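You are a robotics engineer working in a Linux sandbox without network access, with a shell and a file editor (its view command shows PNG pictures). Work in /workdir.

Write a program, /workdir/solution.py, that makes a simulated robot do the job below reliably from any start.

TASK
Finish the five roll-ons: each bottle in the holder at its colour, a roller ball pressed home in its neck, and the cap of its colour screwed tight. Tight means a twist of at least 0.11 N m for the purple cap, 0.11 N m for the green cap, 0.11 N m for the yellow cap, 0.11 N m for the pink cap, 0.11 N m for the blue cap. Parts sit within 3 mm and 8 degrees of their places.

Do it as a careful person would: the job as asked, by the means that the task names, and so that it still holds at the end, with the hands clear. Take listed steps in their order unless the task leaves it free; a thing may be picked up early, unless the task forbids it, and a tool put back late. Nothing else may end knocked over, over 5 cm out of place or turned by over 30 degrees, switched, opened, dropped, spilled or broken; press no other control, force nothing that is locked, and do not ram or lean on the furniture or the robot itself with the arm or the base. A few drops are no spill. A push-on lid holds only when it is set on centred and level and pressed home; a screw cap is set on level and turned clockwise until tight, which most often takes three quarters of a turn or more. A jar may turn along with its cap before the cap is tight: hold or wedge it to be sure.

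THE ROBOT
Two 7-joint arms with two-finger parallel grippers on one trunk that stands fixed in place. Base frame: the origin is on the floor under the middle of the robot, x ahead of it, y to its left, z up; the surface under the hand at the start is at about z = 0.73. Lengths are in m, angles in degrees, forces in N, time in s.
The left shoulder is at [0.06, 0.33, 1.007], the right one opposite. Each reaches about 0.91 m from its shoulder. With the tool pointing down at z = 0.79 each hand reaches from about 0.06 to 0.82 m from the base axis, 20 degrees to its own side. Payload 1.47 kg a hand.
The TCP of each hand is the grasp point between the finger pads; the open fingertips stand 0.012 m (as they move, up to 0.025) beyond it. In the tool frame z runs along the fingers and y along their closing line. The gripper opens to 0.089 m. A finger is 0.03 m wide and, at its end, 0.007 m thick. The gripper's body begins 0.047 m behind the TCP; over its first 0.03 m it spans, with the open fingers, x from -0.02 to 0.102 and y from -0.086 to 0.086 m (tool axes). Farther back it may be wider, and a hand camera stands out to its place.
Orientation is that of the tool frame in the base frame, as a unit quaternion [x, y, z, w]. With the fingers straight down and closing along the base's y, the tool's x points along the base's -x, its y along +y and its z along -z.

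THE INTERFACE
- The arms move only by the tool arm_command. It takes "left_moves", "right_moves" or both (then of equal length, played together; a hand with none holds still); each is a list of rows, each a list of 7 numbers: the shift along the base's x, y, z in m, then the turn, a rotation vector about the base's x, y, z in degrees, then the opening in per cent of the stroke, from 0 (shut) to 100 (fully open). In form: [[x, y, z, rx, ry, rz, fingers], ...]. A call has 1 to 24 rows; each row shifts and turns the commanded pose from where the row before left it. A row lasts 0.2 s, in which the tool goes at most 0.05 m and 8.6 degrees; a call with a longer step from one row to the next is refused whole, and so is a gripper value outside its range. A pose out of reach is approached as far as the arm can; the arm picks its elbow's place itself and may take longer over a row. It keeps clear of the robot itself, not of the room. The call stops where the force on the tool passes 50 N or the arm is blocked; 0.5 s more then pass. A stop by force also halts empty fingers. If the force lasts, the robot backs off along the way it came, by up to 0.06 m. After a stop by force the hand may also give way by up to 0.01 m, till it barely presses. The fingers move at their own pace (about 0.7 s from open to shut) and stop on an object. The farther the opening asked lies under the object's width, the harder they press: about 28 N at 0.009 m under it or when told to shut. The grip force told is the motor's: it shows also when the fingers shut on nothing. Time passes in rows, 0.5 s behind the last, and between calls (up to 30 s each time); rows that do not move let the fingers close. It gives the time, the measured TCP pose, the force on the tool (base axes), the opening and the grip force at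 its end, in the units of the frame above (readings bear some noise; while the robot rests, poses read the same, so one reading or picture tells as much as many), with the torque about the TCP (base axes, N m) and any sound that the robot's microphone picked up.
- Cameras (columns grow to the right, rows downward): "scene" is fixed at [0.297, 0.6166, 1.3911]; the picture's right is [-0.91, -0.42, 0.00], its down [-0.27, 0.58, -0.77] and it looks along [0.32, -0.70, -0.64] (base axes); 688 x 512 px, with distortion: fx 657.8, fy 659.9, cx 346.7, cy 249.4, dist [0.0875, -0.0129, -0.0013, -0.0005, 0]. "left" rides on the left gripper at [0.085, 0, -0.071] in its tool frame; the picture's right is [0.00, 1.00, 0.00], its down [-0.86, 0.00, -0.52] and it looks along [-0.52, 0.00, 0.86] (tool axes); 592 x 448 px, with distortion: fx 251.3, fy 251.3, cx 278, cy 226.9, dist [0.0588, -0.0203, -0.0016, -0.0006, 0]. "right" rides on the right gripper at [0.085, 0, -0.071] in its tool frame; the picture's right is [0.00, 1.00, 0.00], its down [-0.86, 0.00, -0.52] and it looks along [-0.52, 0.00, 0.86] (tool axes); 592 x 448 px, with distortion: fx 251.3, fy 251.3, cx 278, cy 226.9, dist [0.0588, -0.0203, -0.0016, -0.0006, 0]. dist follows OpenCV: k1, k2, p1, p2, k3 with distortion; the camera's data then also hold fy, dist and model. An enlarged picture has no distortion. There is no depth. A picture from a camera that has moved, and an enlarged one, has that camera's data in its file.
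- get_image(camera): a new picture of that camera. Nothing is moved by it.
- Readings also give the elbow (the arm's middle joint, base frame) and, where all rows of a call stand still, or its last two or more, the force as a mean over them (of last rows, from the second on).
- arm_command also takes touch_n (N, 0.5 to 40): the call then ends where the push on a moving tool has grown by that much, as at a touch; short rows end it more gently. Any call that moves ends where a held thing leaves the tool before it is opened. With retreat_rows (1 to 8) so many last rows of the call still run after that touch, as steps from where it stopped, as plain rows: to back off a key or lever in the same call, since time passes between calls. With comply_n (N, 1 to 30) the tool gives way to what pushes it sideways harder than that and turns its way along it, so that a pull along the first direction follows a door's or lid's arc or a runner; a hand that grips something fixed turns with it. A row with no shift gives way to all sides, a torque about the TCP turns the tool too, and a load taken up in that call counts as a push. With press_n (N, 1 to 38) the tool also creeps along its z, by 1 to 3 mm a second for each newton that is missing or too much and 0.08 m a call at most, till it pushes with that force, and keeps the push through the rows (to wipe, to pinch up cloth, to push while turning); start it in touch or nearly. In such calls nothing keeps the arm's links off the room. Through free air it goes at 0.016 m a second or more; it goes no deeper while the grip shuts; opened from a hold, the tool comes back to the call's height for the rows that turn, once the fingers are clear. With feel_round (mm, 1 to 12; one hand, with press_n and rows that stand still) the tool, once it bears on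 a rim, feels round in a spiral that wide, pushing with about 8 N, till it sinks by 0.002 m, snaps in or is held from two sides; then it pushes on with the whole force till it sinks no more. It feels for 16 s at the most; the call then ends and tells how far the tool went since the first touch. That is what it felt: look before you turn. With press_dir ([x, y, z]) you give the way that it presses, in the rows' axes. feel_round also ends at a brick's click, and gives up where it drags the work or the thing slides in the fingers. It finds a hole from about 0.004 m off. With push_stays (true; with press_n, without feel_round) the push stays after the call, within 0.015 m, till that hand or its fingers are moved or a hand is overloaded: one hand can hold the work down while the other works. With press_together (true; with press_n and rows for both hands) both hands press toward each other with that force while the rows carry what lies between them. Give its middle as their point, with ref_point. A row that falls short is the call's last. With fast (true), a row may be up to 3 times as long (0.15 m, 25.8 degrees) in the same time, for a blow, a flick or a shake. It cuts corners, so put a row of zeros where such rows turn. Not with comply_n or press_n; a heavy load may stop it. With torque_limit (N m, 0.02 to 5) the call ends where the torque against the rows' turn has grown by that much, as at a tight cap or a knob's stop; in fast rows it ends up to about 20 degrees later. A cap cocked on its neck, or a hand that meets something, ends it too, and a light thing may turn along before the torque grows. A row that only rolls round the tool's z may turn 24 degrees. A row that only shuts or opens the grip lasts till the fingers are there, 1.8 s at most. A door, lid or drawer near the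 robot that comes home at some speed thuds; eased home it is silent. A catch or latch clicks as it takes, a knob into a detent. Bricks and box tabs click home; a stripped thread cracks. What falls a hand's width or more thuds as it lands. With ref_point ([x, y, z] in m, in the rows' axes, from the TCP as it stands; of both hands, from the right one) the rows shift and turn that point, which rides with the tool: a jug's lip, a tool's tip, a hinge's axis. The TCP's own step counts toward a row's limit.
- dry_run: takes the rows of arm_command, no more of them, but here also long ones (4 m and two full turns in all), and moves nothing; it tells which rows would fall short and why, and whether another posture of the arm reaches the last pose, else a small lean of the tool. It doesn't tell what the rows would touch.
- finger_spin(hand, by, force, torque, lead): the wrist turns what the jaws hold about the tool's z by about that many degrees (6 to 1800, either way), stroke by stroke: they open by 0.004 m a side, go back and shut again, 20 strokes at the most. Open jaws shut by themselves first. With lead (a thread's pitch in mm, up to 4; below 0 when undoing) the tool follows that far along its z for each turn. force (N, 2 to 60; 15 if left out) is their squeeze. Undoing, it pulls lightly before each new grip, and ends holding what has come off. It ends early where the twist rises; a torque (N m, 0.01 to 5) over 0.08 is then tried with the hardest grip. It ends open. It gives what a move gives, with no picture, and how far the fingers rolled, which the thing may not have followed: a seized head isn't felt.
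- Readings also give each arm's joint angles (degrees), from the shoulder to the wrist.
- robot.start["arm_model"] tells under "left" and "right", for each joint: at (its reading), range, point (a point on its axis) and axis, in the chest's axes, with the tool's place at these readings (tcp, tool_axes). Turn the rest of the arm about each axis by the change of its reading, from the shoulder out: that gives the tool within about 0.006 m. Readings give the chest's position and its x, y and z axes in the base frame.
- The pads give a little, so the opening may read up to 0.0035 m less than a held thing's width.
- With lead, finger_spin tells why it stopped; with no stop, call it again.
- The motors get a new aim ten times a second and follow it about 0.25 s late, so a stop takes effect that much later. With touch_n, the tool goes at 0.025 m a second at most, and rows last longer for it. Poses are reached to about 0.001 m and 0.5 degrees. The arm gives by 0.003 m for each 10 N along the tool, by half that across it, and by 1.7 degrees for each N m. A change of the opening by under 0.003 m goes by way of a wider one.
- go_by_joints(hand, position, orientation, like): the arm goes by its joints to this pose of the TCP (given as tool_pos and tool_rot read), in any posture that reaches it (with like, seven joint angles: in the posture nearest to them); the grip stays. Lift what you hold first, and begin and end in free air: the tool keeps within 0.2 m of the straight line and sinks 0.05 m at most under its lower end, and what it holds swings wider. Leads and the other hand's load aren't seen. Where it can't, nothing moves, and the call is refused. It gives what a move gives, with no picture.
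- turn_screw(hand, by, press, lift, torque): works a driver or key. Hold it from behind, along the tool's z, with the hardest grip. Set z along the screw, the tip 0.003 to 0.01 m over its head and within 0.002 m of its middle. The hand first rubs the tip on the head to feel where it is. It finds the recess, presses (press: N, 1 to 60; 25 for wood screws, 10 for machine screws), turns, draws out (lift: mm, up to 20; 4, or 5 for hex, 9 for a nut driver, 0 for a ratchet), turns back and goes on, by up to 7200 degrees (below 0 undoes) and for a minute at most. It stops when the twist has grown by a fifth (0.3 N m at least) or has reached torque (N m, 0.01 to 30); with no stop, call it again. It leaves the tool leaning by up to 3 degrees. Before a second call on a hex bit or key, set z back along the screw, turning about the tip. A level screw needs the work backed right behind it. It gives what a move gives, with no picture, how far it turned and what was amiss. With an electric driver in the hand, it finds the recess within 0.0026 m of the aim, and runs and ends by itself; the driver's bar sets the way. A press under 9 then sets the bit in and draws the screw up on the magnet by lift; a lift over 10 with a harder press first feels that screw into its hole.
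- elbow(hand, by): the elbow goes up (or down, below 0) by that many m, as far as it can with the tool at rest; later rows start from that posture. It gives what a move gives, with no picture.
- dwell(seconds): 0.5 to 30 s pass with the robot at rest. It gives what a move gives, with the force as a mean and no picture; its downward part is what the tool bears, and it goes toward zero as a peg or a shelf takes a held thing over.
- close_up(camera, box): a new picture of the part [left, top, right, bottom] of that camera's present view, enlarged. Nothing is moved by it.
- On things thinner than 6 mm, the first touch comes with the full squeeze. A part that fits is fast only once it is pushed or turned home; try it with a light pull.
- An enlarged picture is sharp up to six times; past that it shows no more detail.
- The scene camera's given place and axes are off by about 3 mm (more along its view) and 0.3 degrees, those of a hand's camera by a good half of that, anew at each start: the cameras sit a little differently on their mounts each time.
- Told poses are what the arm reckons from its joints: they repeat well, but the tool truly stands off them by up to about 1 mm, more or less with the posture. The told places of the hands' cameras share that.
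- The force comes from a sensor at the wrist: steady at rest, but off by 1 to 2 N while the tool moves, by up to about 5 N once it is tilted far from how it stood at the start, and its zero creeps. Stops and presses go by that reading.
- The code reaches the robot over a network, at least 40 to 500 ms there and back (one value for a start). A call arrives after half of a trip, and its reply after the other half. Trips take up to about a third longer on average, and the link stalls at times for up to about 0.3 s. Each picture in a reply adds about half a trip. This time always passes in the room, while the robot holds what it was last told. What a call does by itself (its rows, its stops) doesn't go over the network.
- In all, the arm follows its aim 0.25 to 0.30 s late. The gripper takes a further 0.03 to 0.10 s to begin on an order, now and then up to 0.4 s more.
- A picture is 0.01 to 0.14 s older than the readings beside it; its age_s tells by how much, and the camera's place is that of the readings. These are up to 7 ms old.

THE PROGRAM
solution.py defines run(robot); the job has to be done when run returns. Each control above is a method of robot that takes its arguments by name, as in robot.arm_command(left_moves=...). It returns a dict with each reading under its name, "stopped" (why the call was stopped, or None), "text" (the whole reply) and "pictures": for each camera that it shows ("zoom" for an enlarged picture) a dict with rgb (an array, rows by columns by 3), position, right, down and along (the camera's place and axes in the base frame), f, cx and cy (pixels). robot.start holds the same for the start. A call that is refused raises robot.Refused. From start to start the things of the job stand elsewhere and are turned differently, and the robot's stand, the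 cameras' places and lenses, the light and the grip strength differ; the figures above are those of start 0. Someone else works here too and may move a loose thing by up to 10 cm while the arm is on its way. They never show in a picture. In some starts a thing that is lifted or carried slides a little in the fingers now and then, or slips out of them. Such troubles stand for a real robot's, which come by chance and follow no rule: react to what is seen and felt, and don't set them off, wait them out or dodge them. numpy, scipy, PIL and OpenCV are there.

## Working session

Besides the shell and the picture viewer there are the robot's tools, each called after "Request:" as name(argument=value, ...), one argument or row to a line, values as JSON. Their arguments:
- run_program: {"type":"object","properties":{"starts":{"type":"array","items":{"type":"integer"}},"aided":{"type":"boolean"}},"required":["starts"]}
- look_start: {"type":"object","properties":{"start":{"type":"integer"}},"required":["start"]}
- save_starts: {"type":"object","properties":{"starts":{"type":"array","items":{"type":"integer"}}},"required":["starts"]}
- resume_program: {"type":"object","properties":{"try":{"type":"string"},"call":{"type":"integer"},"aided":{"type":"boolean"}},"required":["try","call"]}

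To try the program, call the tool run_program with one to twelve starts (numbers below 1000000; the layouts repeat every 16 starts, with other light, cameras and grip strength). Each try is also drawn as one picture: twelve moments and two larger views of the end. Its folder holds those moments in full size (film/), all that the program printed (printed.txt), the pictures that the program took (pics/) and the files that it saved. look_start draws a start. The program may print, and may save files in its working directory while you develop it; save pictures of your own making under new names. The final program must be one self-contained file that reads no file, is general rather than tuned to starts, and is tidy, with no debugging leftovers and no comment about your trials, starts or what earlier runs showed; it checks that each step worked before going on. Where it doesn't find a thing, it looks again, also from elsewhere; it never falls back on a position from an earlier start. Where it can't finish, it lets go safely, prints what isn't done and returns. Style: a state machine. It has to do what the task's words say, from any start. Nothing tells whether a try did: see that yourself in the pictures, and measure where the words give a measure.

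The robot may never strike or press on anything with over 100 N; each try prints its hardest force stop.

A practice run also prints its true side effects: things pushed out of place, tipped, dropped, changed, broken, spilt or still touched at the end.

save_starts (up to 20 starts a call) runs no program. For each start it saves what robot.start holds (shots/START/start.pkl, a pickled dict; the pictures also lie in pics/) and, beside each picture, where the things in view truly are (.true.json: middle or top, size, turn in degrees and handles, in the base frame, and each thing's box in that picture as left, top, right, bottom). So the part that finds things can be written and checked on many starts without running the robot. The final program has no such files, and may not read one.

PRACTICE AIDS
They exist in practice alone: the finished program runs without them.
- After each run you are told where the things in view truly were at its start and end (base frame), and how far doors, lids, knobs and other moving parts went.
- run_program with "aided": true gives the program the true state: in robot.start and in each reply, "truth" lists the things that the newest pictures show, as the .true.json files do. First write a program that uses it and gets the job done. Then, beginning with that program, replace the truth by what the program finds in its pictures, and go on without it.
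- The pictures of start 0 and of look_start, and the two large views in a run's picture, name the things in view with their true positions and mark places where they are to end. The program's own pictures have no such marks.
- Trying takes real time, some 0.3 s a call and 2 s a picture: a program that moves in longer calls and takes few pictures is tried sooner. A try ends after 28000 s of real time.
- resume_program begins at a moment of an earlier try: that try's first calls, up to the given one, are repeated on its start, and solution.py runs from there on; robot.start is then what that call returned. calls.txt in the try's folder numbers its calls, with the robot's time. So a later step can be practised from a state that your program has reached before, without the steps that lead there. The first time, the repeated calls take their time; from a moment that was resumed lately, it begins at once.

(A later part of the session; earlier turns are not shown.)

```bash
cd /workdir && cat dev/s5*.py dev/s6*.py
```

```text
# ---------------------------------------------------------------------------- planning

UPPER_ARM, FOREARM, WRIST_BACK, WRIST_OFFSET = 0.2977, 0.3511, 0.2468, 0.076
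SHOULDER = {hand: np.array([0.06, 0.33 * SIDE[hand], 1.007]) for hand in HANDS}
PARK = {hand: np.array([0.3, 0.45 * SIDE[hand], 1.0]) for hand in HANDS}
CRUISE = TABLE + 0.122  # the fingers and their load travel above this, clear of every part
TILTS = (0, 8, 16, 24, 31, 37)
ANY_YAW = range(0, 360, 15)
ASIDES = (0, -0.006, 0.006)


@cache
def hand_corners(opening):
    return np.vstack(finger_pieces(opening) + BODY_PIECES)


@dataclass
class Pose:
    """A pose of the tool with its closing line level.

    At yaw 0 the hand camera faces ahead; the tilt leans the fingers toward the camera's side.
    """
    p: np.ndarray
    yaw: float
    tilt: float

    @cached_property
    def R(self):
        return turn("z", self.yaw) @ turn("y", -self.tilt) @ np.diag([1.0, -1.0, -1.0])

    def shifted(self, shift):
        return Pose(self.p + shift, self.yaw, self.tilt)

    def near(self, other, distance, angle):
        return (np.linalg.norm(self.p - other.p) < distance and abs(wrap(self.yaw - other.yaw)) < angle
                and abs(self.tilt - other.tilt) < max(angle / 4, 1))

    def toward(self, other, share):
        return Pose(self.p + share * (other.p - self.p), self.yaw + share * (other.yaw - self.yaw),
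                    self.tilt + share * (other.tilt - self.tilt))

    def steps(self, other, step, turn_step=8.2):
        """Poses on the straight way to the other one."""
        angle = np.hypot(other.yaw - self.yaw, other.tilt - self.tilt)
        count = int(max(np.linalg.norm(other.p - self.p) / step, angle / turn_step) + 1)
        return [self.toward(other, (index + 1) / count) for index in range(count)]

    def world(self, local):
        return local @ self.R.T + self.p

    def take(self, thing):
        """The thing in the tool frame."""
        return thing.at((thing.p - self.p) @ self.R, self.R.T @ thing.R)

    def hold(self, held):
        """The held thing in the base frame."""
        return held.at(self.world(held.p), self.R @ held.R)

    def cruising(self, opening, held=None):
        """This pose at the height for travelling."""
        points = np.vstack([hand_corners(opening), *(held.pieces if held else [])])
        return self.shifted(UP * (CRUISE - self.world(points)[:, 2].min()))

    def unwound(self, hand):
        """This pose with the yaw that the wrist reaches without winding up."""
        ahead = heading(self.p - WRIST_BACK * self.R[:, 2] - SHOULDER[hand])
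        return Pose(self.p, ahead + wrap(self.yaw - ahead), self.tilt)


def pinching(point, yaw, tilt, width):
    """The pose whose fingertips, shut to that width, end at that point."""
    pose = Pose(np.asarray(point, float), yaw, tilt)
    return pose.shifted(-pose.R[:, 2] * fingertip(width))


def strain(hand, pose):
    """A cost for how awkward the pose is for the arm; infinite where it is out of reach."""
    along = pose.R[:, 2]
    wrist = pose.p - WRIST_BACK * along
    if any(gap(point, PARK[other]) < 0.26 for point in (pose.p, wrist) for other in HANDS if other != hand):
        return np.inf
    wrist = wrist - SHOULDER[hand]
    twist = abs(wrap(pose.yaw - heading(wrist)))
    aside = wrist - (wrist @ along) * along
    wrist = wrist - WRIST_OFFSET * aside / np.linalg.norm(aside)
    span = np.linalg.norm(wrist)
    if not 0.2 < span < 0.638 or twist > 125:
        return np.inf
    droop = np.degrees(np.arccos((FOREARM ** 2 + span ** 2 - UPPER_ARM ** 2) / (2 * FOREARM * span))
                       - np.arcsin(wrist[2] / span))
    forearm, side, above = (turn("z", heading(wrist)) @ turn("y", droop)).T
    bend = np.degrees(np.arccos(along @ forearm))
    swivel = abs(heading((-along @ above, along @ side)))
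    if bend < 14 or swivel > 110:
        return np.inf
    return (3 * ramp(span, 0.605, 0.638) ** 2 + 2 * ramp(bend, 30, 14) ** 2
            + (twist / 110) ** 2 + (swivel / 90) ** 2)


def scatter(pieces, spacing):
    """Points all through these convex pieces."""
    share = np.linspace(0, 1, 17)[:, None, None, None]
    points = np.vstack([(piece[:, None] * share + piece * (1 - share)).reshape(-1, 3) for piece in pieces])
    points = points[np.unique(np.round(points / spacing), axis=0, return_index=True)[1]]
    return np.vstack([points, *pieces])


@cache
def hand_points(*openings):
    """Points of the hand at these openings, and the room that each one is to be given."""
    fingers = [finger_pieces(opening) for opening in openings]
    ends = scatter([pieces[index] for pieces in fingers for index in (0, 1, 4, 5)], 0.005)
    links = scatter([pieces[index] for pieces in fingers for index in (2, 3, 6, 7)], 0.008)
    body = scatter(BODY_PIECES, 0.014)
    margins = np.repeat((0.0005, 0.003, 0.008), (len(ends), len(links), len(body)))
    return np.vstack([ends, links, body]), margins


class Room:
    """The free room over the table: at each level, the distance to whatever is higher."""
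    LEVELS = TABLE + np.r_[np.arange(0, 0.12, 0.002), np.arange(0.12, 0.29, 0.01)]

    def __init__(self, height):
        free = (cv2.distanceTransform((height < level + 2e-4).astype(np.uint8), cv2.DIST_L2, 5)
                for level in self.LEVELS)
        self.millimetres = np.array([(np.minimum(cells, 100) * CELL * 1000).astype(np.uint8) for cells in free])

    def clearance(self, pose, *openings):
        points, margins = hand_points(*openings)
        points = pose.world(points)
        level = np.searchsorted(self.LEVELS, points[:, 2] - margins) - 1
        if level.min() < 0:
            return -1.0
        return float((self.millimetres[(level, *cell(points))] / 1000 - CELL / 2 - margins).min())

    def cost(self, hand, pose, width, opening):
        """How hard it is to come straight down to this pose and to shut or open the fingers there."""
        clearance = self.clearance(pose, width, opening)
        if clearance <= 0:
            return np.inf
        return max(strain(hand, pose), strain(hand, pose.cruising(opening))) + 4 * ramp(clearance, 0.012, 0) ** 2

    def easiest(self, hand, poses, width, *spares):
        """Cost, pose and opening of the best of these poses; each further spare opening costs more."""
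        best = (np.inf, None, None)
        for least, pose in sorted(((strain(hand, pose), pose) for pose in poses), key=lambda pair: pair[0]):
            for extra, spare in enumerate(spares):
                if least + extra < best[0]:
                    opening = round(width + spare, 4)
                    cost = self.cost(hand, pose, width, opening) + extra
                    best = (cost, pose, opening) if cost < best[0] else best
        return best

    def free_spots(self):
        """Places on the table in front of the robot, the roomiest first."""
        middle = (abs(GRID[..., 0] - 0.5) < 0.14) & (abs(GRID[..., 1]) < 0.32)
        room = np.minimum(self.millimetres[0] / 1000, 0.14) * middle
        spots = []
        while len(spots) < 8 and room.max() > 0.035:
            spots.append(np.r_[GRID[np.unravel_index(room.argmax(), room.shape)], TABLE])
            room[np.hypot(*np.moveaxis(GRID - spots[-1][:2], 2, 0)) < 0.07] = 0
        return spots


def finger_dip(tilt):
    """How far a tilted finger's corner hangs below the middle of its end."""
    return 0.0118 * abs(np.sin(np.radians(tilt))) + 0.0042 * (1 - np.cos(np.radians(tilt)))


# How far along a part, from its base, the fingertips end: when it stands, when it is to be stood up,
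# and when it is carried lying. A ball is held best by its body, clear of its flange.
GRIP_AT = {"bottle": 0.037, "ball": 0.0118, "cap": 0.014}
RIGHTING_AT = {"bottle": 0.034, "ball": 0.013, "cap": 0.016}
MOVING_AT = {"bottle": (0.029, 0.021, 0.037), "ball": (0.027, 0.02, 0.013, 0.006), "cap": (0.0175, 0.01, 0.025)}
RIGHTING_TILT = {"bottle": 50, "ball": 59, "cap": 52}


def grip_yaws(part):
    return part.yaw + np.arange(0, 360, 90) if part.kind == "bottle" else ANY_YAW


def upright_grips(part, tilt, aside):
    """Grips on a standing part, which sits that far off the middle of the pads."""
    height = max(GRIP_AT[part.kind] + 0.003 * np.tan(np.radians(tilt)), part.sunk + finger_dip(tilt) + 0.002)
    if height > GRIP_AT[part.kind] + 0.005:
        return []
    return [pinching(part.world((0, 0, height)) + turn("z", yaw) @ (aside, 0, aside * np.tan(np.radians(tilt))),
                     yaw, tilt, WIDTH[part.kind]) for yaw in grip_yaws(part)]


def lying_grip(part, along, yaw, tilt):
    """The pose whose fingers' ends cross the lying part's axis that far from its base."""
    floor = np.vstack(part.pieces)[:, 2].min()
    point = part.world((0, 0, along))
    rise = max(floor + finger_dip(tilt) + 0.002, point[2] - 0.007) - point[2]
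    ahead = rise / np.tan(np.radians(tilt)) if abs(tilt) > 40 else 0
    return pinching(point + turn("z", yaw) @ (ahead, 0, rise), yaw, tilt, WIDTH[part.kind])


def moving_grips(part):
    """Grips that carry a lying part as it lies, each with its cost."""
    return [(rank + abs(tilt) / 20, lying_grip(part, along, part.yaw + half, tilt))
            for rank, along in enumerate(MOVING_AT[part.kind]) for half in (0, 180) for tilt in (0, 12, -12, 24, -24)]


def righting_grip(part):
    """The slanting grip from which a lying part can be stood up."""
    return lying_grip(part, RIGHTING_AT[part.kind], part.yaw + 180, RIGHTING_TILT[part.kind])


def standing_tilt(held):
    """The tool's tilt at which the held part stands upright."""
    return float(np.degrees(np.arctan2(held.axis[0], -held.axis[2])))


def placing(held, place, yaw, tilt):
    """The pose that has the held part resting on the place."""
    pose = Pose(np.zeros(3), yaw, tilt)
    part = pose.hold(held)
    foot = part.p if part.upright else np.r_[part.middle[:2], np.vstack(part.pieces)[:, 2].min()]
    return pose.shifted(place - foot)


def laying_grips(part):
    """The slanting grips from which a part that stands on its head can be laid down."""
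    flat = resting(part.kind, part.colour, part.p, TABLE, 0, 90)
    held = righting_grip(flat).take(flat)
    return [placing(held, part.flipped().p, yaw, standing_tilt(held)) for yaw in grip_yaws(part)]


def following(grip, before, after):
    """The grip, carried along to where the part truly is; None if it is not much as was thought."""
    spin = wrap(after.yaw - before.yaw, 90) if after.lying or after.kind == "bottle" else 0
    if before.axis @ after.axis < 0.95 or abs(spin) > 15 or gap(before.middle, after.middle) > 0.012:
        return None
    return Pose(after.middle + turn("z", spin) @ (grip.p - before.middle), grip.yaw + spin, grip.tilt)


# ---------------------------------------------------------------------------- the scene

# Heights over a pocket's floor: of each part's base when it is home, and of what it passes on its way there.
HOME = {"bottle": 0.0, "ball": 0.063, "cap": 0.0585}
RIM = {"bottle": 0.020, "ball": 0.072, "cap": 0.089}
LIKENESS = {"bottle": 0.35, "ball": 0.6, "cap": 0.6}  # above which a seated part counts as seen
CLOSE_MATCH = {"bottle": 0.3, "ball": 0.6, "cap": 0.55, "holder": 0.6}
GRIP_SPARES, RELEASE_SPARE = (0.015, 0.008), 0.010
DETOUR = 15  # the cost of setting a part down on the way


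@dataclass
class Plan:
    """Who takes a part how, and where to: into a colour's pocket or, without one, onto the table."""
    cost: float
    hand: str
    part: Thing
    grip: Pose
    opening: float = None
    release: Pose = None
    colour: str = None


class Scene:
    """What is known to be where, and the ways to move it."""

    def __init__(self):
        self.holder = self.rack = None
        self.loose = []
        self.filled = dict.fromkeys(COLOURS, 0)  # how many parts each pocket has
        self.fast = set()  # (kind, colour) of the balls that are pressed home and the caps that are tight
        self.doubts = []  # finds that came to nothing
        self.barred = []  # hands and poses that did not work
        self.strangers = heights([])
        self.overhead = Room(self.strangers)

    def seat(self, kind, colour):
        """The part as it is to sit at that colour."""
        return Thing(kind, None if kind == "ball" else colour, pocket(self.holder, colour) + UP * HOME[kind],
                     turn("z", self.holder.yaw), SUNK[kind])

    def stack(self, colour):
        return [self.seat(kind, colour) for kind in KINDS[:self.filled[colour]]]

    def seated(self, but=None):
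        return [part for colour in COLOURS if colour != but for part in self.stack(colour)]

    @property
    def fixtures(self):
        return [thing for thing in (self.holder, self.rack) if thing]

    def room(self, part=None, colour=None):
        """The room that is left by everything but this part and this colour's stack."""
        things = self.fixtures + self.seated(but=colour) + [other for other in self.loose if other is not part]
        return Room(np.maximum(self.strangers, heights(things)))

    def restack(self, colour, count):
        self.filled[colour] = count
        self.fast -= {(kind, colour) for kind in KINDS[count:]}

    def survey(self, views):
        """Finds everything anew in these pictures of the whole table."""
        self.loose = []
        holder = best_fit(fit_together(self.sights(guess, views), on_floor(guess), (0.01, 0.006, 0.004))
                          for guess in holder_guesses(views, self.holder))
        if holder.score < GOOD_MATCH["holder"]:
            raise Trouble("the holder is not to be seen")
        self.holder, self.rack = holder, find_rack(views)
        wanted = [(kind, None if kind == "ball" else colour)
                  for colour in COLOURS for kind in KINDS[self.filled[colour]:]]
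        self.loose = find_parts(views, wanted, self.fixtures, self.seated(), self.doubts)
        self.strangers = strangers(views, self.fixtures + self.seated() + self.loose)
        self.overhead = Room(self.strangers)

    def unblocked(self, thing, views, held=()):
        """The views without the parts that may stand before this one."""
        others = [other for other in self.seated() + self.loose if gap(other.middle, thing.middle) > 0.006]
        return [view.without([*held, *(other for other in others
                                       if view.depth(other.middle) < view.depth(thing.middle))]) for view in views]

    def refit(self, part, views):
        """The loose part as these close pictures show it."""
        views = self.unblocked(part, views)
        part = settle(part.kind, part.colour, part.middle[:2], views, self.fixtures)
        return fit(part, views, on_floor(part), (0.0015, 0.001), sharp=True)

    def changed(self, view, point):
        """Whether the picture shows bare table where something near the point was last seen."""
        spots = [part.middle for part in self.loose] + [pocket(self.holder, colour) for colour in COLOURS]
        return any(gap(spot, point) < 0.17 and view.shows(spot) and bare(view, spot) for spot in spots)

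    def block(self, spot):
        """Notes that something unknown stands at this spot."""
        near = np.hypot(*np.moveaxis(GRID - spot[:2], 2, 0)) < 0.03
        self.strangers[near] = np.maximum(self.strangers[near], TABLE + LENGTH["bottle"])

    def sights(self, holder, views, held=()):
        """The holder at this pose and the parts in it, each with its own unblocked views."""
        scene = copy.copy(self)
        scene.holder = holder
        sights = [(holder, [view.without([*held, *scene.seated(), *self.loose]) for view in views])]
        for colour in COLOURS:
            stack = scene.stack(colour)
            sights += [(part, scene.unblocked(part, views, [*held, *stack[index + 1:]]))
                       for index, part in enumerate(stack)
                       if part.kind == "bottle" or (part.kind == "cap" and ("cap", colour) in self.fast)]
        return sights

    def refit_holder(self, views, held=()):
        """Fits the holder, with what is in it, to close pictures; the arm's readings may be a little off."""
        holder = standing("holder", self.holder.colour, self.holder.p, TABLE, self.holder.yaw)
        slack = [slide((1, 0, 0), 0.002), slide((0, 1, 0), 0.002), pivot(UP, 0.4)]
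        moved = fit_together(self.sights(holder, views, held), on_floor(holder), (0.014, 0.01, 0.006, 0.004))
        stayed, moved = (fit_together(self.sights(guess, views, held), slack, (0.003, 0.002))
                         for guess in (holder, moved))
        holder = moved if moved.score > stayed.score + 0.04 else stayed
        holder = fit_together(self.sights(holder, views, held), [*slack, slide(UP, 0.0004)], (0.0015, 0.001), True)
        if match(self.sights(holder, views, held)[:1]) < CLOSE_MATCH["holder"]:
            raise Trouble("the holder is not where it was")
        self.holder = holder

    def refit_seated(self, kind, colour, views, held=(), rise=0.0002):
        """The part in this colour's stack as close pictures show it; it may stand higher by about rise."""
        part = self.seat(kind, colour)
        views = self.unblocked(part, views, [*held, *self.stack(colour)[KINDS.index(kind) + 1:]])
        freedoms = [slide((1, 0, 0), 0.0006), slide((0, 1, 0), 0.0006), slide(UP, rise)]
        freedoms += [pivot(UP, 2)] * (kind == "bottle")
        part = best_fit(fit(part.at(part.p + UP * start), views, freedoms, (0.004, 0.002)) for start in (0, rise))
        return fit(part, views, freedoms, (0.0015, 0.001), sharp=True)

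    def count(self, colour, views):
        """How many parts close pictures show in this colour's stack."""
        parts = [self.seat(kind, colour) for kind in KINDS]
        bottle, ball, cap = (likeness(part, self.unblocked(part, views)) > LIKENESS[part.kind] for part in parts)
        return 0 if not bottle else 3 if cap else 2 if ball else 1

    def allowed(self, hand, pose):
        return not any(hand == who and pose.near(barred, 0.02, 20) for who, barred in self.barred)

    def easiest(self, room, hand, poses, kind, *spares):
        return room.easiest(hand, [pose for pose in poses if self.allowed(hand, pose)], WIDTH[kind], *spares)

    def upright_plans(self, part, room):
        """The best grip on a standing part for each hand and tilt, as plans that lead nowhere yet."""
        for hand, tilt in itertools.product(HANDS, TILTS):
            options = []
            for aside in ASIDES:
                cost, grip, opening = self.easiest(room, hand, upright_grips(part, tilt, aside), part.kind, *GRIP_SPARES)
                options.append(Plan(cost + tilt / 20 + 1.5 * (aside != 0), hand, part, grip, opening))
            yield from sorted((plan for plan in options if plan.grip), key=lambda plan: plan.cost)[:1]

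    def onto(self, plan, room, places, yaws, tilt):
        """The plan, carried on to the easiest way of setting its part on one of these places."""
        held = plan.grip.take(plan.part)
        poses = [placing(held, place, yaw, tilt) for place in places for yaw in yaws]
        cost, release, _ = self.easiest(room, plan.hand, poses, held.kind, RELEASE_SPARE)
        return replace(plan, cost=plan.cost + cost, release=release)

    def plans(self, parts, colours):
        """Ways to bring one of these parts home, or at least nearer to that."""
        rooms, plans = cache(lambda colour: self.room(colour=colour)), []
        for part in parts:
            room = self.room(part)
            if not part.upright:
                plans += self.righting_plans(part, room) if part.lying else self.laying_plans(part, room)
                continue
            for plan, colour in itertools.product(self.upright_plans(part, room), colours):
                seat = self.seat(part.kind, colour)
                free = all(other is part or gap(other.middle, seat.p) > 0.02 for other in self.loose)
                if free and part.colour in (None, colour):
                    plans.append(self.onto(replace(plan, colour=colour), rooms(colour), [seat.p], grip_yaws(seat),
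                                           plan.grip.tilt))
        return [plan for plan in plans if np.isfinite(plan.cost)]

    def relay_plans(self, part):
        """Ways to set an upright part down on a free spot between the hands."""
        room = self.room(part)
        spots = [spot for spot in room.free_spots() if gap(spot, part.middle) > 0.06]
        plans = [self.onto(replace(plan, cost=plan.cost + 20 * gap(spot, (0.5, 0))), room, [spot], ANY_YAW, plan.grip.tilt)
                 for plan in self.upright_plans(part, room) for spot in spots]
        return [plan for plan in plans if np.isfinite(plan.cost)]

    def laying_plans(self, part, room):
        """Ways to lay a part down that stands on its head."""
        for hand in HANDS:
            cost, grip, opening = self.easiest(room, hand, laying_grips(part), part.kind, *GRIP_SPARES)
            if grip:
                yield self.onto(Plan(DETOUR + cost, hand, part, grip, opening), room, room.free_spots(), ANY_YAW,
                                RIGHTING_TILT[part.kind])

    def righting_plans(self, part, room):
        """Ways to stand a lying part up, or to lay it where that can be done."""
        spots, slanting = room.free_spots(), righting_grip(part)
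        held = slanting.take(part)
        for hand in HANDS:
            standing_up = self.onto(Plan(DETOUR, hand, part, slanting), room, spots, ANY_YAW, standing_tilt(held))
            cost, _, opening = self.easiest(room, hand, [slanting], part.kind, *GRIP_SPARES)
            yield replace(standing_up, cost=standing_up.cost + cost, opening=opening)

            later = self.onto(standing_up, room, spots, ANY_YAW, slanting.tilt)
            for mover, (extra, grip) in itertools.product(HANDS if later.release else (), moving_grips(part)):
                cost, grip, opening = self.easiest(room, mover, [grip], part.kind, *GRIP_SPARES)
                if grip:
                    laid = later.release.hold(held)
                    yield self.onto(Plan(later.cost + 4 + extra + cost, mover, part, grip, opening), room,
                                    [np.r_[laid.middle[:2], TABLE]], [grip.yaw + laid.yaw - part.yaw], grip.tilt)

    def over(self, colour, arm):
        """Hand and pose for working straight down on this colour's stack, if possible near the arm's pose."""
        top = self.seat("cap", colour).world((0, 0, GRIP_AT["cap"]))
        options = [(hand, pinching(top, yaw, 0, WIDTH["cap"])) for hand in HANDS for yaw in range(0, 360, 10)]
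        return min(options, key=lambda option: strain(option[0], option[1].cruising(0.04)) + strain(*option)
                   + (option[0] != arm.hand) + abs(wrap(option[1].yaw - arm.pose.yaw)) / 200
                   + 100 * (not self.allowed(*option)))
```

```bash
cd /workdir && cat dev/s7*.py dev/s8*.py
```

```text
# ---------------------------------------------------------------------------- the arms

class Arm:
    """One arm with its gripper and its camera. Moves start from the measured pose."""

    def __init__(self, robot, hand):
        self.robot, self.hand = robot, hand
        self.lens = robot.start["pictures"][hand]
        self.camera_at, self.calibrated = CAMERA_AT, False
        self.table_rgb = None
        self.opening = STROKE
        self.held = None  # the part in the fingers, in the tool frame
        self.read(robot.start)

    def read(self, reply):
        def reading(name):
            return reply[f"{self.hand}_{name}"]

        p = np.array(reading("tool_pos"), float)
        self.R = Rotation.from_quat(reading("tool_rot")).as_matrix()
        wound = heading(p - SHOULDER[self.hand]) + SIDE[self.hand] * reading("joint angles")[6]
        yaw = wound + wrap(heading(self.R[:, 1]) + 90 - wound)
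        along = self.R[:, 2] @ turn("z", yaw)
        self.pose = Pose(p, yaw, heading((-along[2], along[0])))
        self.width, self.swivel = reading("grip_width"), reading("joint angles")[2]
        self.stopped, self.text = reply["stopped"], reply["text"]
        return self.stopped

    @property
    def load(self):
        """The held part, if there is one, in the base frame."""
        return [self.held.at(self.R @ self.held.p + self.pose.p, self.R @ self.held.R)] if self.held else []

    def holds(self, kind):
        return -0.0045 < self.width - WIDTH[kind] < 0.0035

    def row(self, shift=(0, 0, 0), spin=(0, 0, 0)):
        return [*map(float, shift), *map(float, spin), float(100 * self.opening / STROKE)]

    def rows(self, poses, step, turn_step=8.2):
        rows, last, R = [], self.pose, self.R
        for end in poses:
            for pose in last.steps(end, step, turn_step):
                spin = np.degrees(Rotation.from_matrix(pose.R @ R.T).as_rotvec())
                spin *= min(1, 1.04 * turn_step / max(np.linalg.norm(spin), 1e-9))
                rows.append(self.row(pose.p - last.p, spin))
                last, R = pose, Rotation.from_rotvec(spin, degrees=True).as_matrix() @ R
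        return rows

    def play(self, rows, **options):
        """Runs the rows; gives the reason if they were stopped."""
        for first in range(0, len(rows), 24):
            moves = {f"{self.hand}_moves": rows[first:first + 24]}
            if self.read(self.robot.arm_command(**moves, **options)):
                break
        return self.stopped

    def move(self, *poses, step=0.045):
        """Moves through free air, and ends at rest."""
        rows = self.rows(poses, step)
        for _ in range(3):
            if self.play(rows + [self.row()] * 2):
                raise Trouble(f"the {self.hand} arm was stopped on its way: {self.stopped}")
            if self.pose.near(poses[-1], 0.002, 1.5):
                return
            self.raise_elbow()
            rows = self.rows(poses[-1:], step)
        raise OutOfReach(f"the {self.hand} arm does not get to its place")

    def raise_elbow(self):
        """Keeps the elbow up; left alone, it drifts outward till a joint is at its limit."""
        if not -20 < self.swivel < 35:
            self.read(self.robot.elbow(hand=self.hand, by=0.1))

    def creep(self, *poses, touch, step=0.005):
        """Goes through the poses till the push grows by that force; tells whether it did."""
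        step = max(step, np.linalg.norm(poses[-1].p - self.pose.p) / (24 - len(poses)))
        if self.play(self.rows(poses, step), touch_n=touch):
            return True
        if np.linalg.norm(self.pose.p - poses[-1].p) > 0.004 and "out of reach" in self.text:
            raise OutOfReach(f"the {self.hand} arm does not get down to its place")
        return False

    def grip(self, opening):
        self.opening = opening
        self.play([self.row()] * 2)

    def spin(self, by, **options):
        """Turns what is between the fingers; gives how far they rolled."""
        self.read(self.robot.finger_spin(hand=self.hand, by=by, **options))
        rolled = re.search(r"fingers rolled: *(-?[\d.]+)", self.text)
        return abs(float(rolled.group(1))) if rolled else 0.0

    def view(self, picture, masked=True):
        R = np.array([picture[name] for name in ("right", "down", "along")]).T @ CAMERA_AXES
        view = View(picture, self.pose.p + R @ self.camera_at, self.table_rgb)
        if masked:
            pieces = finger_pieces(self.width) + BODY_PIECES[:1]
            view.hide([piece @ R.T + self.pose.p for piece in pieces], view.focal[0] * 0.015)
        return view

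    def look(self):
        return self.view(self.robot.get_image(camera=self.hand)["pictures"][self.hand])

    def zoom(self, point, radius, masked=True):
        """An enlarged picture that shows that far around the point."""
        seen = CAMERA_AXES @ ((point - self.pose.p) @ self.R - self.camera_at)
        size = np.array(self.lens["rgb"].shape[1::-1])
        half = np.clip(self.lens["f"] * radius / max(seen[2], 0.05), 38, size[1] / 2 - 2) * size / size[1]
        middle = self.lens["f"] * seen[:2] / max(seen[2], 0.05) + (self.lens["cx"], self.lens["cy"])
        middle = np.clip(middle, half, size - half)
        corners = [int(value) for value in (*(middle - half), *(middle + half))]
        return self.view(self.robot.close_up(camera=self.hand, box=corners)["pictures"]["zoom"], masked)

    def examine(self, point, radius):
        """A wide and an enlarged picture, taken at rest."""
        self.read(self.robot.dwell(seconds=0.5))
        return [self.look(), self.zoom(point, radius)]

    def calibrate(self):
        """Finds the camera's true place on the hand, from the open fingers seen against the table."""
        self.grip(STROKE)
        self.table_rgb = table_colour([self.look()])
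        view = self.zoom(self.pose.p, 0.047, masked=False)
        error, score = camera_error(view, self.pose.p, view.axes.T @ CAMERA_AXES)
        if score > 0.65:
            self.camera_at, self.calibrated = CAMERA_AT + error, True

    def refit_held(self, views):
        """Finds how the part sits in the fingers now, as it may have slid up or down."""
        (part,), closing = self.load, self.R[:, 1]
        if part.kind == "ball":  # too little of it shows between the fingers
            return
        freedoms = [slide(UP, 0.004), slide(np.cross(closing, UP), 0.0002), slide(closing, 0.0002)]
        part = best_fit(fit(part.at(part.p - UP * sag), views, freedoms, (0.005, 0.003, 0.002)) for sag in (0, 0.006))
        part = fit(part, views, freedoms, (0.0015, 0.001), sharp=True)
        if part.score > GOOD_MATCH[part.kind]:
            self.held = part.at((part.p - self.pose.p) @ self.R, self.held.R)


# ---------------------------------------------------------------------------- the job

SURVEY = ((0.46, 0.34, 10), (0.68, 0.34, 22), (0.68, 0.11, 22), (0.46, 0.11, 10))  # x, y to its side, tilt
ELSEWHERE = ((0, 0), (-0.05, 0.06), (-0.03, -0.07))  # shifts for looking again
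PUSH = {"bottle": 6, "ball": 20, "cap": 5}  # the force that tells that a part has gone in
# Heights over a part's home: where it meets the rim if it is off its line, and where it bears if it has gone in.
CATCHES_AT = {"bottle": 0.020, "ball": 0.009, "cap": 0.015}
BEARS_BETWEEN = {"bottle": (-0.006, 0.006), "ball": (-0.005, 0.0065), "cap": (0.0, 0.0095)}
NUDGE = {"bottle": 0.0025, "ball": 0.0018, "cap": 0.0012}  # the step of feeling for the way in
NUDGES = ((0, 0), (-1, 0), (1, 0), (0, 1), (0, -1), (-1.2, 1.2), (1.2, -1.2), (-1.2, -1.2), (1.2, 1.2))
PROUD = 0.0025  # a part that stands higher than this is not home
PRESS_FORCE = 30
TWIST, THREAD_PITCH = 0.2, 2.5
PARK_JOINTS = [0, -22, 0, 136, 0, 66, 0]
PATIENCE = 16  # setbacks with one roll-on before it is given up


class Job:
    """The state machine. Each state is a method that does one step and returns the next state."""

    def __init__(self, robot):
        self.robot = robot
        self.arms = {hand: Arm(robot, hand) for hand in HANDS}
        self.arm = self.arms["right"]  # the one at work; the other is parked
        self.scene = Scene()
        self.plan = None
        self.goal = None  # the pose that the arm last set out for
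        self.colour = None  # of the roll-on being worked on
        self.top = None  # its top part, as last seen
        self.unchecked = []  # colours whose stacks are to be looked at
        self.inspected = False
        self.setbacks = Counter()
        self.surveys = 0
        self.stale = 0  # surveys in a row that were made for a change in the surroundings

    def run(self):
        state = self.survey
        while state:
            try:
                state = state()
            except (Trouble, self.robot.Refused) as trouble:
                print(f"{state.__name__}: {trouble}")
                if isinstance(trouble, OutOfReach):
                    self.scene.barred.append((self.arm.hand, self.goal))
                self.setbacks[self.colour] += 1
                hopeless = self.setbacks[None] > PATIENCE or self.setbacks.total() > 4 * PATIENCE
                state = None if state == self.finish else self.finish if hopeless else self.recover
        self.report()

    def report(self):
        scene, finished = self.scene, 0
        for colour in COLOURS:
            faults = [f"no {kind}" for kind in KINDS[scene.filled[colour]:]]
            faults += [f"the {kind} is loose" for kind in KINDS[1:scene.filled[colour]]
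                       if (kind, colour) not in scene.fast]
            if faults:
                print(f"Not done: the {colour} roll-on ({', '.join(faults)}).")
            finished += not faults
        print(f"{finished} of {len(COLOURS)} roll-ons are finished.")

    # ---- moving about

    def raised(self, pose):
        """The pose, lifted to travelling height if it is lower."""
        held = self.arm.held
        cruising = pose.cruising(WIDTH[held.kind] if held else self.arm.opening, held)
        return max(pose, cruising, key=lambda option: option.p[2])

    def rise(self):
        above = self.raised(self.arm.pose)
        if above.p[2] > self.arm.pose.p[2] + 0.002:
            self.arm.move(above, step=0.02)

    def travel(self, goal):
        """Goes over the parts to the pose, drawing back from tall things where it must."""
        arm, self.goal = self.arm, goal
        self.rise()
        arm.raise_elbow()
        goal, paths = self.raised(goal.unwound(arm.hand)), []
        for back in (0, 0.06, 0.12, 0.2):
            shift = np.array([-back, 0, back / 3])
            stops = [arm.pose, *([arm.pose.shifted(shift), goal.shifted(shift)] if back else []), goal]
            path = [self.raised(pose) for start, end in itertools.pairwise(stops)
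                    for pose in start.steps(end, 0.035)]
            paths.append((min(self.scene.overhead.clearance(pose, 0.05) for pose in path) - back / 50, path))
            if paths[-1][0] > 0.005:
                break
        arm.move(*max(paths, key=lambda option: option[0])[1])
        arm.raise_elbow()

    def park(self):
        """Takes the hand aside; an arm that is wound up is brought into its plain posture there."""
        arm, place = self.arm, Pose(PARK[self.arm.hand], 0, 0)
        with suppress(OutOfReach):
            self.travel(place)
        if abs(arm.swivel) > 90 or not arm.pose.near(place, 0.05, 30):
            with suppress(self.robot.Refused):
                arm.read(self.robot.go_by_joints(hand=arm.hand, position=place.p.tolist(), orientation=[1, 0, 0, 0],
                                                 like=PARK_JOINTS))

    def use(self, hand):
        if hand != self.arm.hand:
            self.park()
            self.arm = self.arms[hand]

    def let_go(self):
        arm = self.arm
        arm.grip(round(WIDTH[arm.held.kind] + RELEASE_SPARE, 4))
        arm.held = None

    def mind_load(self):
        if not self.arm.holds(self.arm.held.kind):
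            raise Trouble(f"the {self.arm.held} is no longer in the fingers")

    def take_hold(self, part):
        """Shuts the fingers on the part between them and lifts it."""
        arm, opening = self.arm, max(self.arm.opening, WIDTH[part.kind] + RELEASE_SPARE)
        arm.grip(0)
        if not arm.holds(part.kind):
            arm.grip(opening)
            raise Trouble(f"the fingers did not shut on the {part}")
        arm.held = arm.pose.take(part)
        arm.held.p[1] -= arm.held.middle[1]
        arm.held.sunk = 0.0
        self.rise()
        self.mind_load()

    def straddle(self):
        """Brings the open fingers down around the top part of the stack."""
        arm, kind = self.arm, self.top.kind
        grip = pinching(self.top.world((0, 0, GRIP_AT[kind])), arm.pose.yaw, 0, WIDTH[kind])
        arm.opening = 0.04
        arm.move(self.raised(grip))
        if arm.creep(grip, touch=5):
            raise Trouble(f"the fingers touched something on their way to the {self.top}")

    def review(self, *colours):
        self.unchecked += [colour for colour in colours if colour not in self.unchecked]

    # ---- states

    def survey(self):
        """Looks over the whole table with both hands."""
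        shift = ELSEWHERE[self.surveys % len(ELSEWHERE)]
        self.surveys += 1
        views = []
        for hand in sorted(HANDS, key=lambda hand: (hand == self.arm.hand) == (self.surveys == 1)):
            self.use(hand)
            arm, own = self.arm, []
            for x, y, tilt in SURVEY:
                self.travel(Pose(np.array([x + shift[0], (y + shift[1]) * SIDE[hand], 1.0]), 0, tilt))
                if not arm.calibrated:
                    arm.calibrate()
                if arm.opening:
                    arm.grip(0)
                own.append(arm.look())
            arm.table_rgb = table_colour(own)
            for view in own:
                view.table_rgb = arm.table_rgb
            views += own
        self.scene.survey(views)
        return self.choose

    def choose(self):
        """Picks the next step: all the bottles first, then the balls, then the caps."""
        scene = self.scene
        alive = [colour for colour in COLOURS if self.setbacks[colour] < PATIENCE]
        self.unchecked = [colour for colour in self.unchecked if colour in alive]
        if self.unchecked:
            self.colour = self.unchecked[0]
            return self.check
        level = min((scene.filled[colour] for colour in alive), default=len(KINDS))
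        if level == len(KINDS):
            return self.finish if self.inspected else self.inspect
        colours = [colour for colour in alive if scene.filled[colour] == level]
        parts = [part for part in scene.loose if part.kind == KINDS[level] and part.colour in (None, *colours)]
        self.colour = colours[0]
        if not parts:
            self.setbacks[self.colour] += 1
            self.review(*colours)
            scene.doubts.clear()
            raise Trouble(f"no {KINDS[level]} for the {self.colour} roll-on is to be seen")
        plans = scene.plans(parts, colours)
        if not plans:
            neighbours = [other for other in scene.loose
                          if any(gap(other.middle, part.middle) < 0.07 for part in parts)]
            plans = [plan for part in neighbours if part.upright for plan in scene.relay_plans(part)]
            self.setbacks[self.colour] += 1
        if not plans:
            scene.barred.clear()
            scene.doubts += parts
            raise Trouble(f"there is no way to take the {parts[0]}")
        self.plan = min(plans, key=lambda plan: plan.cost + 0.5 * (plan.hand != self.arm.hand))
        self.colour = self.plan.colour or self.plan.part.colour or self.colour
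        return self.approach

    def approach(self):
        """Goes over the part and looks at it closely."""
        scene, plan = self.scene, self.plan
        self.use(plan.hand)
        arm = self.arm
        arm.opening = plan.opening
        self.travel(plan.grip)
        views = arm.examine(plan.part.middle, LENGTH[plan.part.kind] / 2 + 0.02)
        part = scene.refit(plan.part, views)
        if part.score < CLOSE_MATCH[part.kind] or (part.kind == "ball" and not shiny_top(part, views[1])):
            scene.doubts.append(plan.part)
            raise Trouble(f"the {part} is not where it was")
        scene.loose[scene.loose.index(plan.part)] = part
        if self.stale < 2 and scene.changed(views[0], part.middle):
            self.stale += 1
            return self.survey
        self.stale = 0

        grip = following(plan.grip, plan.part, part)
        if grip is None or scene.room(part).clearance(grip, WIDTH[part.kind], plan.opening) < 0:
            self.setbacks[self.colour] += 0.5
            return self.choose
        plan.part, plan.grip = part, grip.unwound(arm.hand)
        return self.grasp

    def grasp(self):
        """Comes down around the part, shuts the fingers and lifts it."""
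        arm, plan = self.arm, self.plan
        arm.move(self.raised(plan.grip))
        if arm.creep(plan.grip, touch=5):
            self.scene.barred.append((arm.hand, plan.grip))
            raise Trouble(f"the fingers touched something on their way to the {plan.part}")
        self.scene.loose.remove(plan.part)
        self.take_hold(plan.part)
        return self.carry

    def carry(self):
        self.travel(self.plan.release)
        self.mind_load()
        return self.align if self.plan.colour else self.set_down

    def align(self):
        """Brings the part just over its seat, looking at both till they are in line."""
        arm, scene, colour = self.arm, self.scene, self.colour
        kind = arm.held.kind
        for _ in range(5):
            seat = scene.seat(kind, colour)
            rim = seat.p + UP * (RIM[kind] - HOME[kind])
            views = arm.examine((rim + arm.load[0].middle) / 2, np.linalg.norm(rim - arm.load[0].middle) / 2 + 0.02)
            self.mind_load()
            arm.refit_held(views)
            scene.refit_holder(views, arm.load)
            seat = scene.seat(kind, colour)
            if kind != "bottle":
                seat.p[:2] = scene.refit_seated(KINDS[KINDS.index(kind) - 1], colour, views, arm.load).p[:2]
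            yaw = arm.pose.yaw + (wrap(seat.yaw - arm.pose.yaw, 90) if kind == "bottle" else 0)
            self.plan.release = placing(arm.held, seat.p, yaw, self.plan.release.tilt)
            ready = self.plan.release.shifted(UP * (RIM[kind] - HOME[kind] + 0.02))
            in_line = gap(ready.p, arm.pose.p) < 0.002 and ready.near(arm.pose, 0.02, 6)
            if in_line:
                return self.seat
            arm.move(Pose(np.r_[ready.p[:2], max(ready.p[2], arm.pose.p[2])], ready.yaw, ready.tilt), ready, step=0.02)
        raise Trouble(f"the {arm.held} does not come in line with its seat")

    def seat(self):
        """Lowers the part till it bears, feels around if that is on a rim, and lets it go once it is in."""
        arm, colour, kind = self.arm, self.colour, self.arm.held.kind
        self.review(colour)
        for nudge in NUDGES:
            home = self.plan.release.shifted(turn("z", arm.pose.yaw)[:, :2] @ nudge * NUDGE[kind])
            above = home.shifted(UP * (CATCHES_AT[kind] + 0.005))
            arm.move(above.shifted(UP * max(arm.pose.p[2] - above.p[2], 0)))
            if not arm.creep(above, touch=5):
                arm.creep(above.shifted(-UP * 0.003), home.shifted(-UP * (0.007 + PUSH[kind] / 1000)),
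                          touch=PUSH[kind], step=0.001)
            self.mind_load()
            height, snapped = arm.pose.p[2] - home.p[2], kind == "ball" and "snap" in arm.text
            if height < BEARS_BETWEEN[kind][0]:
                break
            if snapped or height < BEARS_BETWEEN[kind][1]:
                self.let_go()
                self.scene.filled[colour] += 1
                if snapped:
                    self.scene.fast.add((kind, colour))
                self.rise()
                return self.choose
        raise Trouble(f"the {arm.held} does not go in")

    def set_down(self):
        """Sets the held part on a bare spot of the table, upright if it was taken for that."""
        arm = self.arm
        place = np.r_[self.plan.release.hold(arm.held).middle[:2], TABLE]
        views = arm.examine(arm.load[0].middle, LENGTH[arm.held.kind] / 2 + 0.015)
        self.mind_load()
        if not bare(views[0].without(arm.load), place, 0.015):
            self.scene.block(place)
            raise Trouble(f"the spot for the {arm.held} is taken")
        arm.refit_held(views)
        down = placing(arm.held, place, arm.pose.yaw, arm.pose.tilt)
        arm.move(self.raised(down))
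        if not arm.creep(down.shifted(UP * 0.008), touch=5):
            arm.creep(down.shifted(-UP * 0.008), touch=3, step=0.0007)
        self.mind_load()
        part = arm.load[0]
        self.let_go()
        self.scene.loose.append(resting(part.kind, part.colour, part.middle, TABLE, part.yaw,
                                        LYING_PITCH[part.kind] if part.lying else 0 if part.upright else 180))
        self.rise()
        return self.choose

    def check(self):
        """Looks at a stack and sees what its top part still needs."""
        scene, colour = self.scene, self.colour
        kind = KINDS[max(scene.filled[colour] - 1, 0)]
        hand, pose = scene.over(colour, self.arm)
        self.use(hand)
        self.arm.opening = 0.04
        self.travel(pose)
        views = self.arm.examine(scene.seat(kind, colour).middle, LENGTH[kind] / 2 + 0.02)
        scene.refit_holder(views)
        count, expected = scene.count(colour, views), scene.filled[colour]
        if count != expected:
            scene.restack(colour, count)
            raise Trouble(f"the {colour} stack has {count} parts, not {expected}")
        if count:
            self.top = scene.refit_seated(kind, colour, views, rise=0.005)
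            proud = self.top.p[2] - scene.seat(kind, colour).p[2] > PROUD
            if kind != "bottle" and (kind, colour) not in scene.fast:
                return self.press if kind == "ball" else self.screw
            if kind != "ball" and proud:
                self.setbacks[colour] += 1
                return self.press if kind == "bottle" else self.retake
        self.unchecked.remove(colour)
        return self.choose

    def press(self):
        """Pushes the top part home with the shut fingertips, and feels whether it got there."""
        arm, scene, kind = self.arm, self.scene, self.top.kind
        top = np.r_[self.top.p[:2], scene.seat(kind, self.colour).p[2] + LENGTH[kind]]
        home = pinching(top, arm.pose.yaw, 0, 0)
        arm.grip(0)
        arm.move(self.raised(home))
        arm.creep(home.shifted(UP * 0.01), touch=5)
        arm.creep(home.shifted(-UP * 0.035), touch=PRESS_FORCE, step=0.001)
        height = arm.pose.p[2] - home.p[2]
        self.rise()
        if abs(height) > PROUD:
            self.setbacks[self.colour] += 1
            return self.retake if height > 0 else self.choose
        if kind == "ball":
            scene.fast.add((kind, self.colour))
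        return self.choose

    def screw(self):
        """Turns the cap till the twist has risen well above what is asked."""
        self.straddle()
        for _ in range(2):
            self.arm.spin(1080, force=15, torque=TWIST, lead=THREAD_PITCH)
            if self.arm.stopped:
                break
        tight = "rose to the torque" in (self.arm.stopped or "")
        self.rise()
        if not tight:
            self.setbacks[self.colour] += 1
            return self.retake
        self.scene.fast.add(("cap", self.colour))
        return self.check

    def retake(self):
        """Takes off a top part that will not go home, so as to set it on afresh."""
        arm, scene, top = self.arm, self.scene, self.top
        self.straddle()
        if top.kind == "cap":
            scene.fast.discard(("cap", self.colour))
            start = arm.pose.p
            arm.spin(-1080, force=30, lead=-THREAD_PITCH)
            top = top.at(top.p + arm.pose.p - start)
        self.plan = Plan(0, arm.hand, top, arm.pose, arm.opening, arm.pose, self.colour)
        self.take_hold(top)
        scene.restack(self.colour, KINDS.index(top.kind))
        return self.align

    def inspect(self):
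        """Has every roll-on looked at once more."""
        self.inspected = True
        self.review(*COLOURS)
        return self.choose

    def empty_hand(self):
        """Sets a held part down on a free spot. One that was lost may have fallen into its seat."""
        arm = self.arm
        if arm.held and not arm.holds(arm.held.kind):
            self.let_go()
            self.review(self.colour)
        if arm.held:
            room = self.scene.room()
            poses = [placing(arm.held, spot, yaw, arm.pose.tilt)
                     for spot in room.free_spots() for yaw in ANY_YAW]
            release = self.scene.easiest(room, arm.hand, poses, arm.held.kind, RELEASE_SPARE)[1]
            self.plan.release = release or self.plan.grip
            self.travel(self.plan.release)
            self.set_down()

    def recover(self):
        self.empty_hand()
        self.rise()
        return self.survey

    def finish(self):
        """Lets go of what is held, if need be right below, and takes the hands clear."""
        arm = self.arm
        try:
            self.empty_hand()
        except Trouble:
            if arm.held:
                arm.creep(Pose(np.r_[arm.pose.p[:2], TABLE], arm.pose.yaw, arm.pose.tilt), touch=4)
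                self.let_go()
        self.park()


def run(robot):
    Job(robot).run()
```

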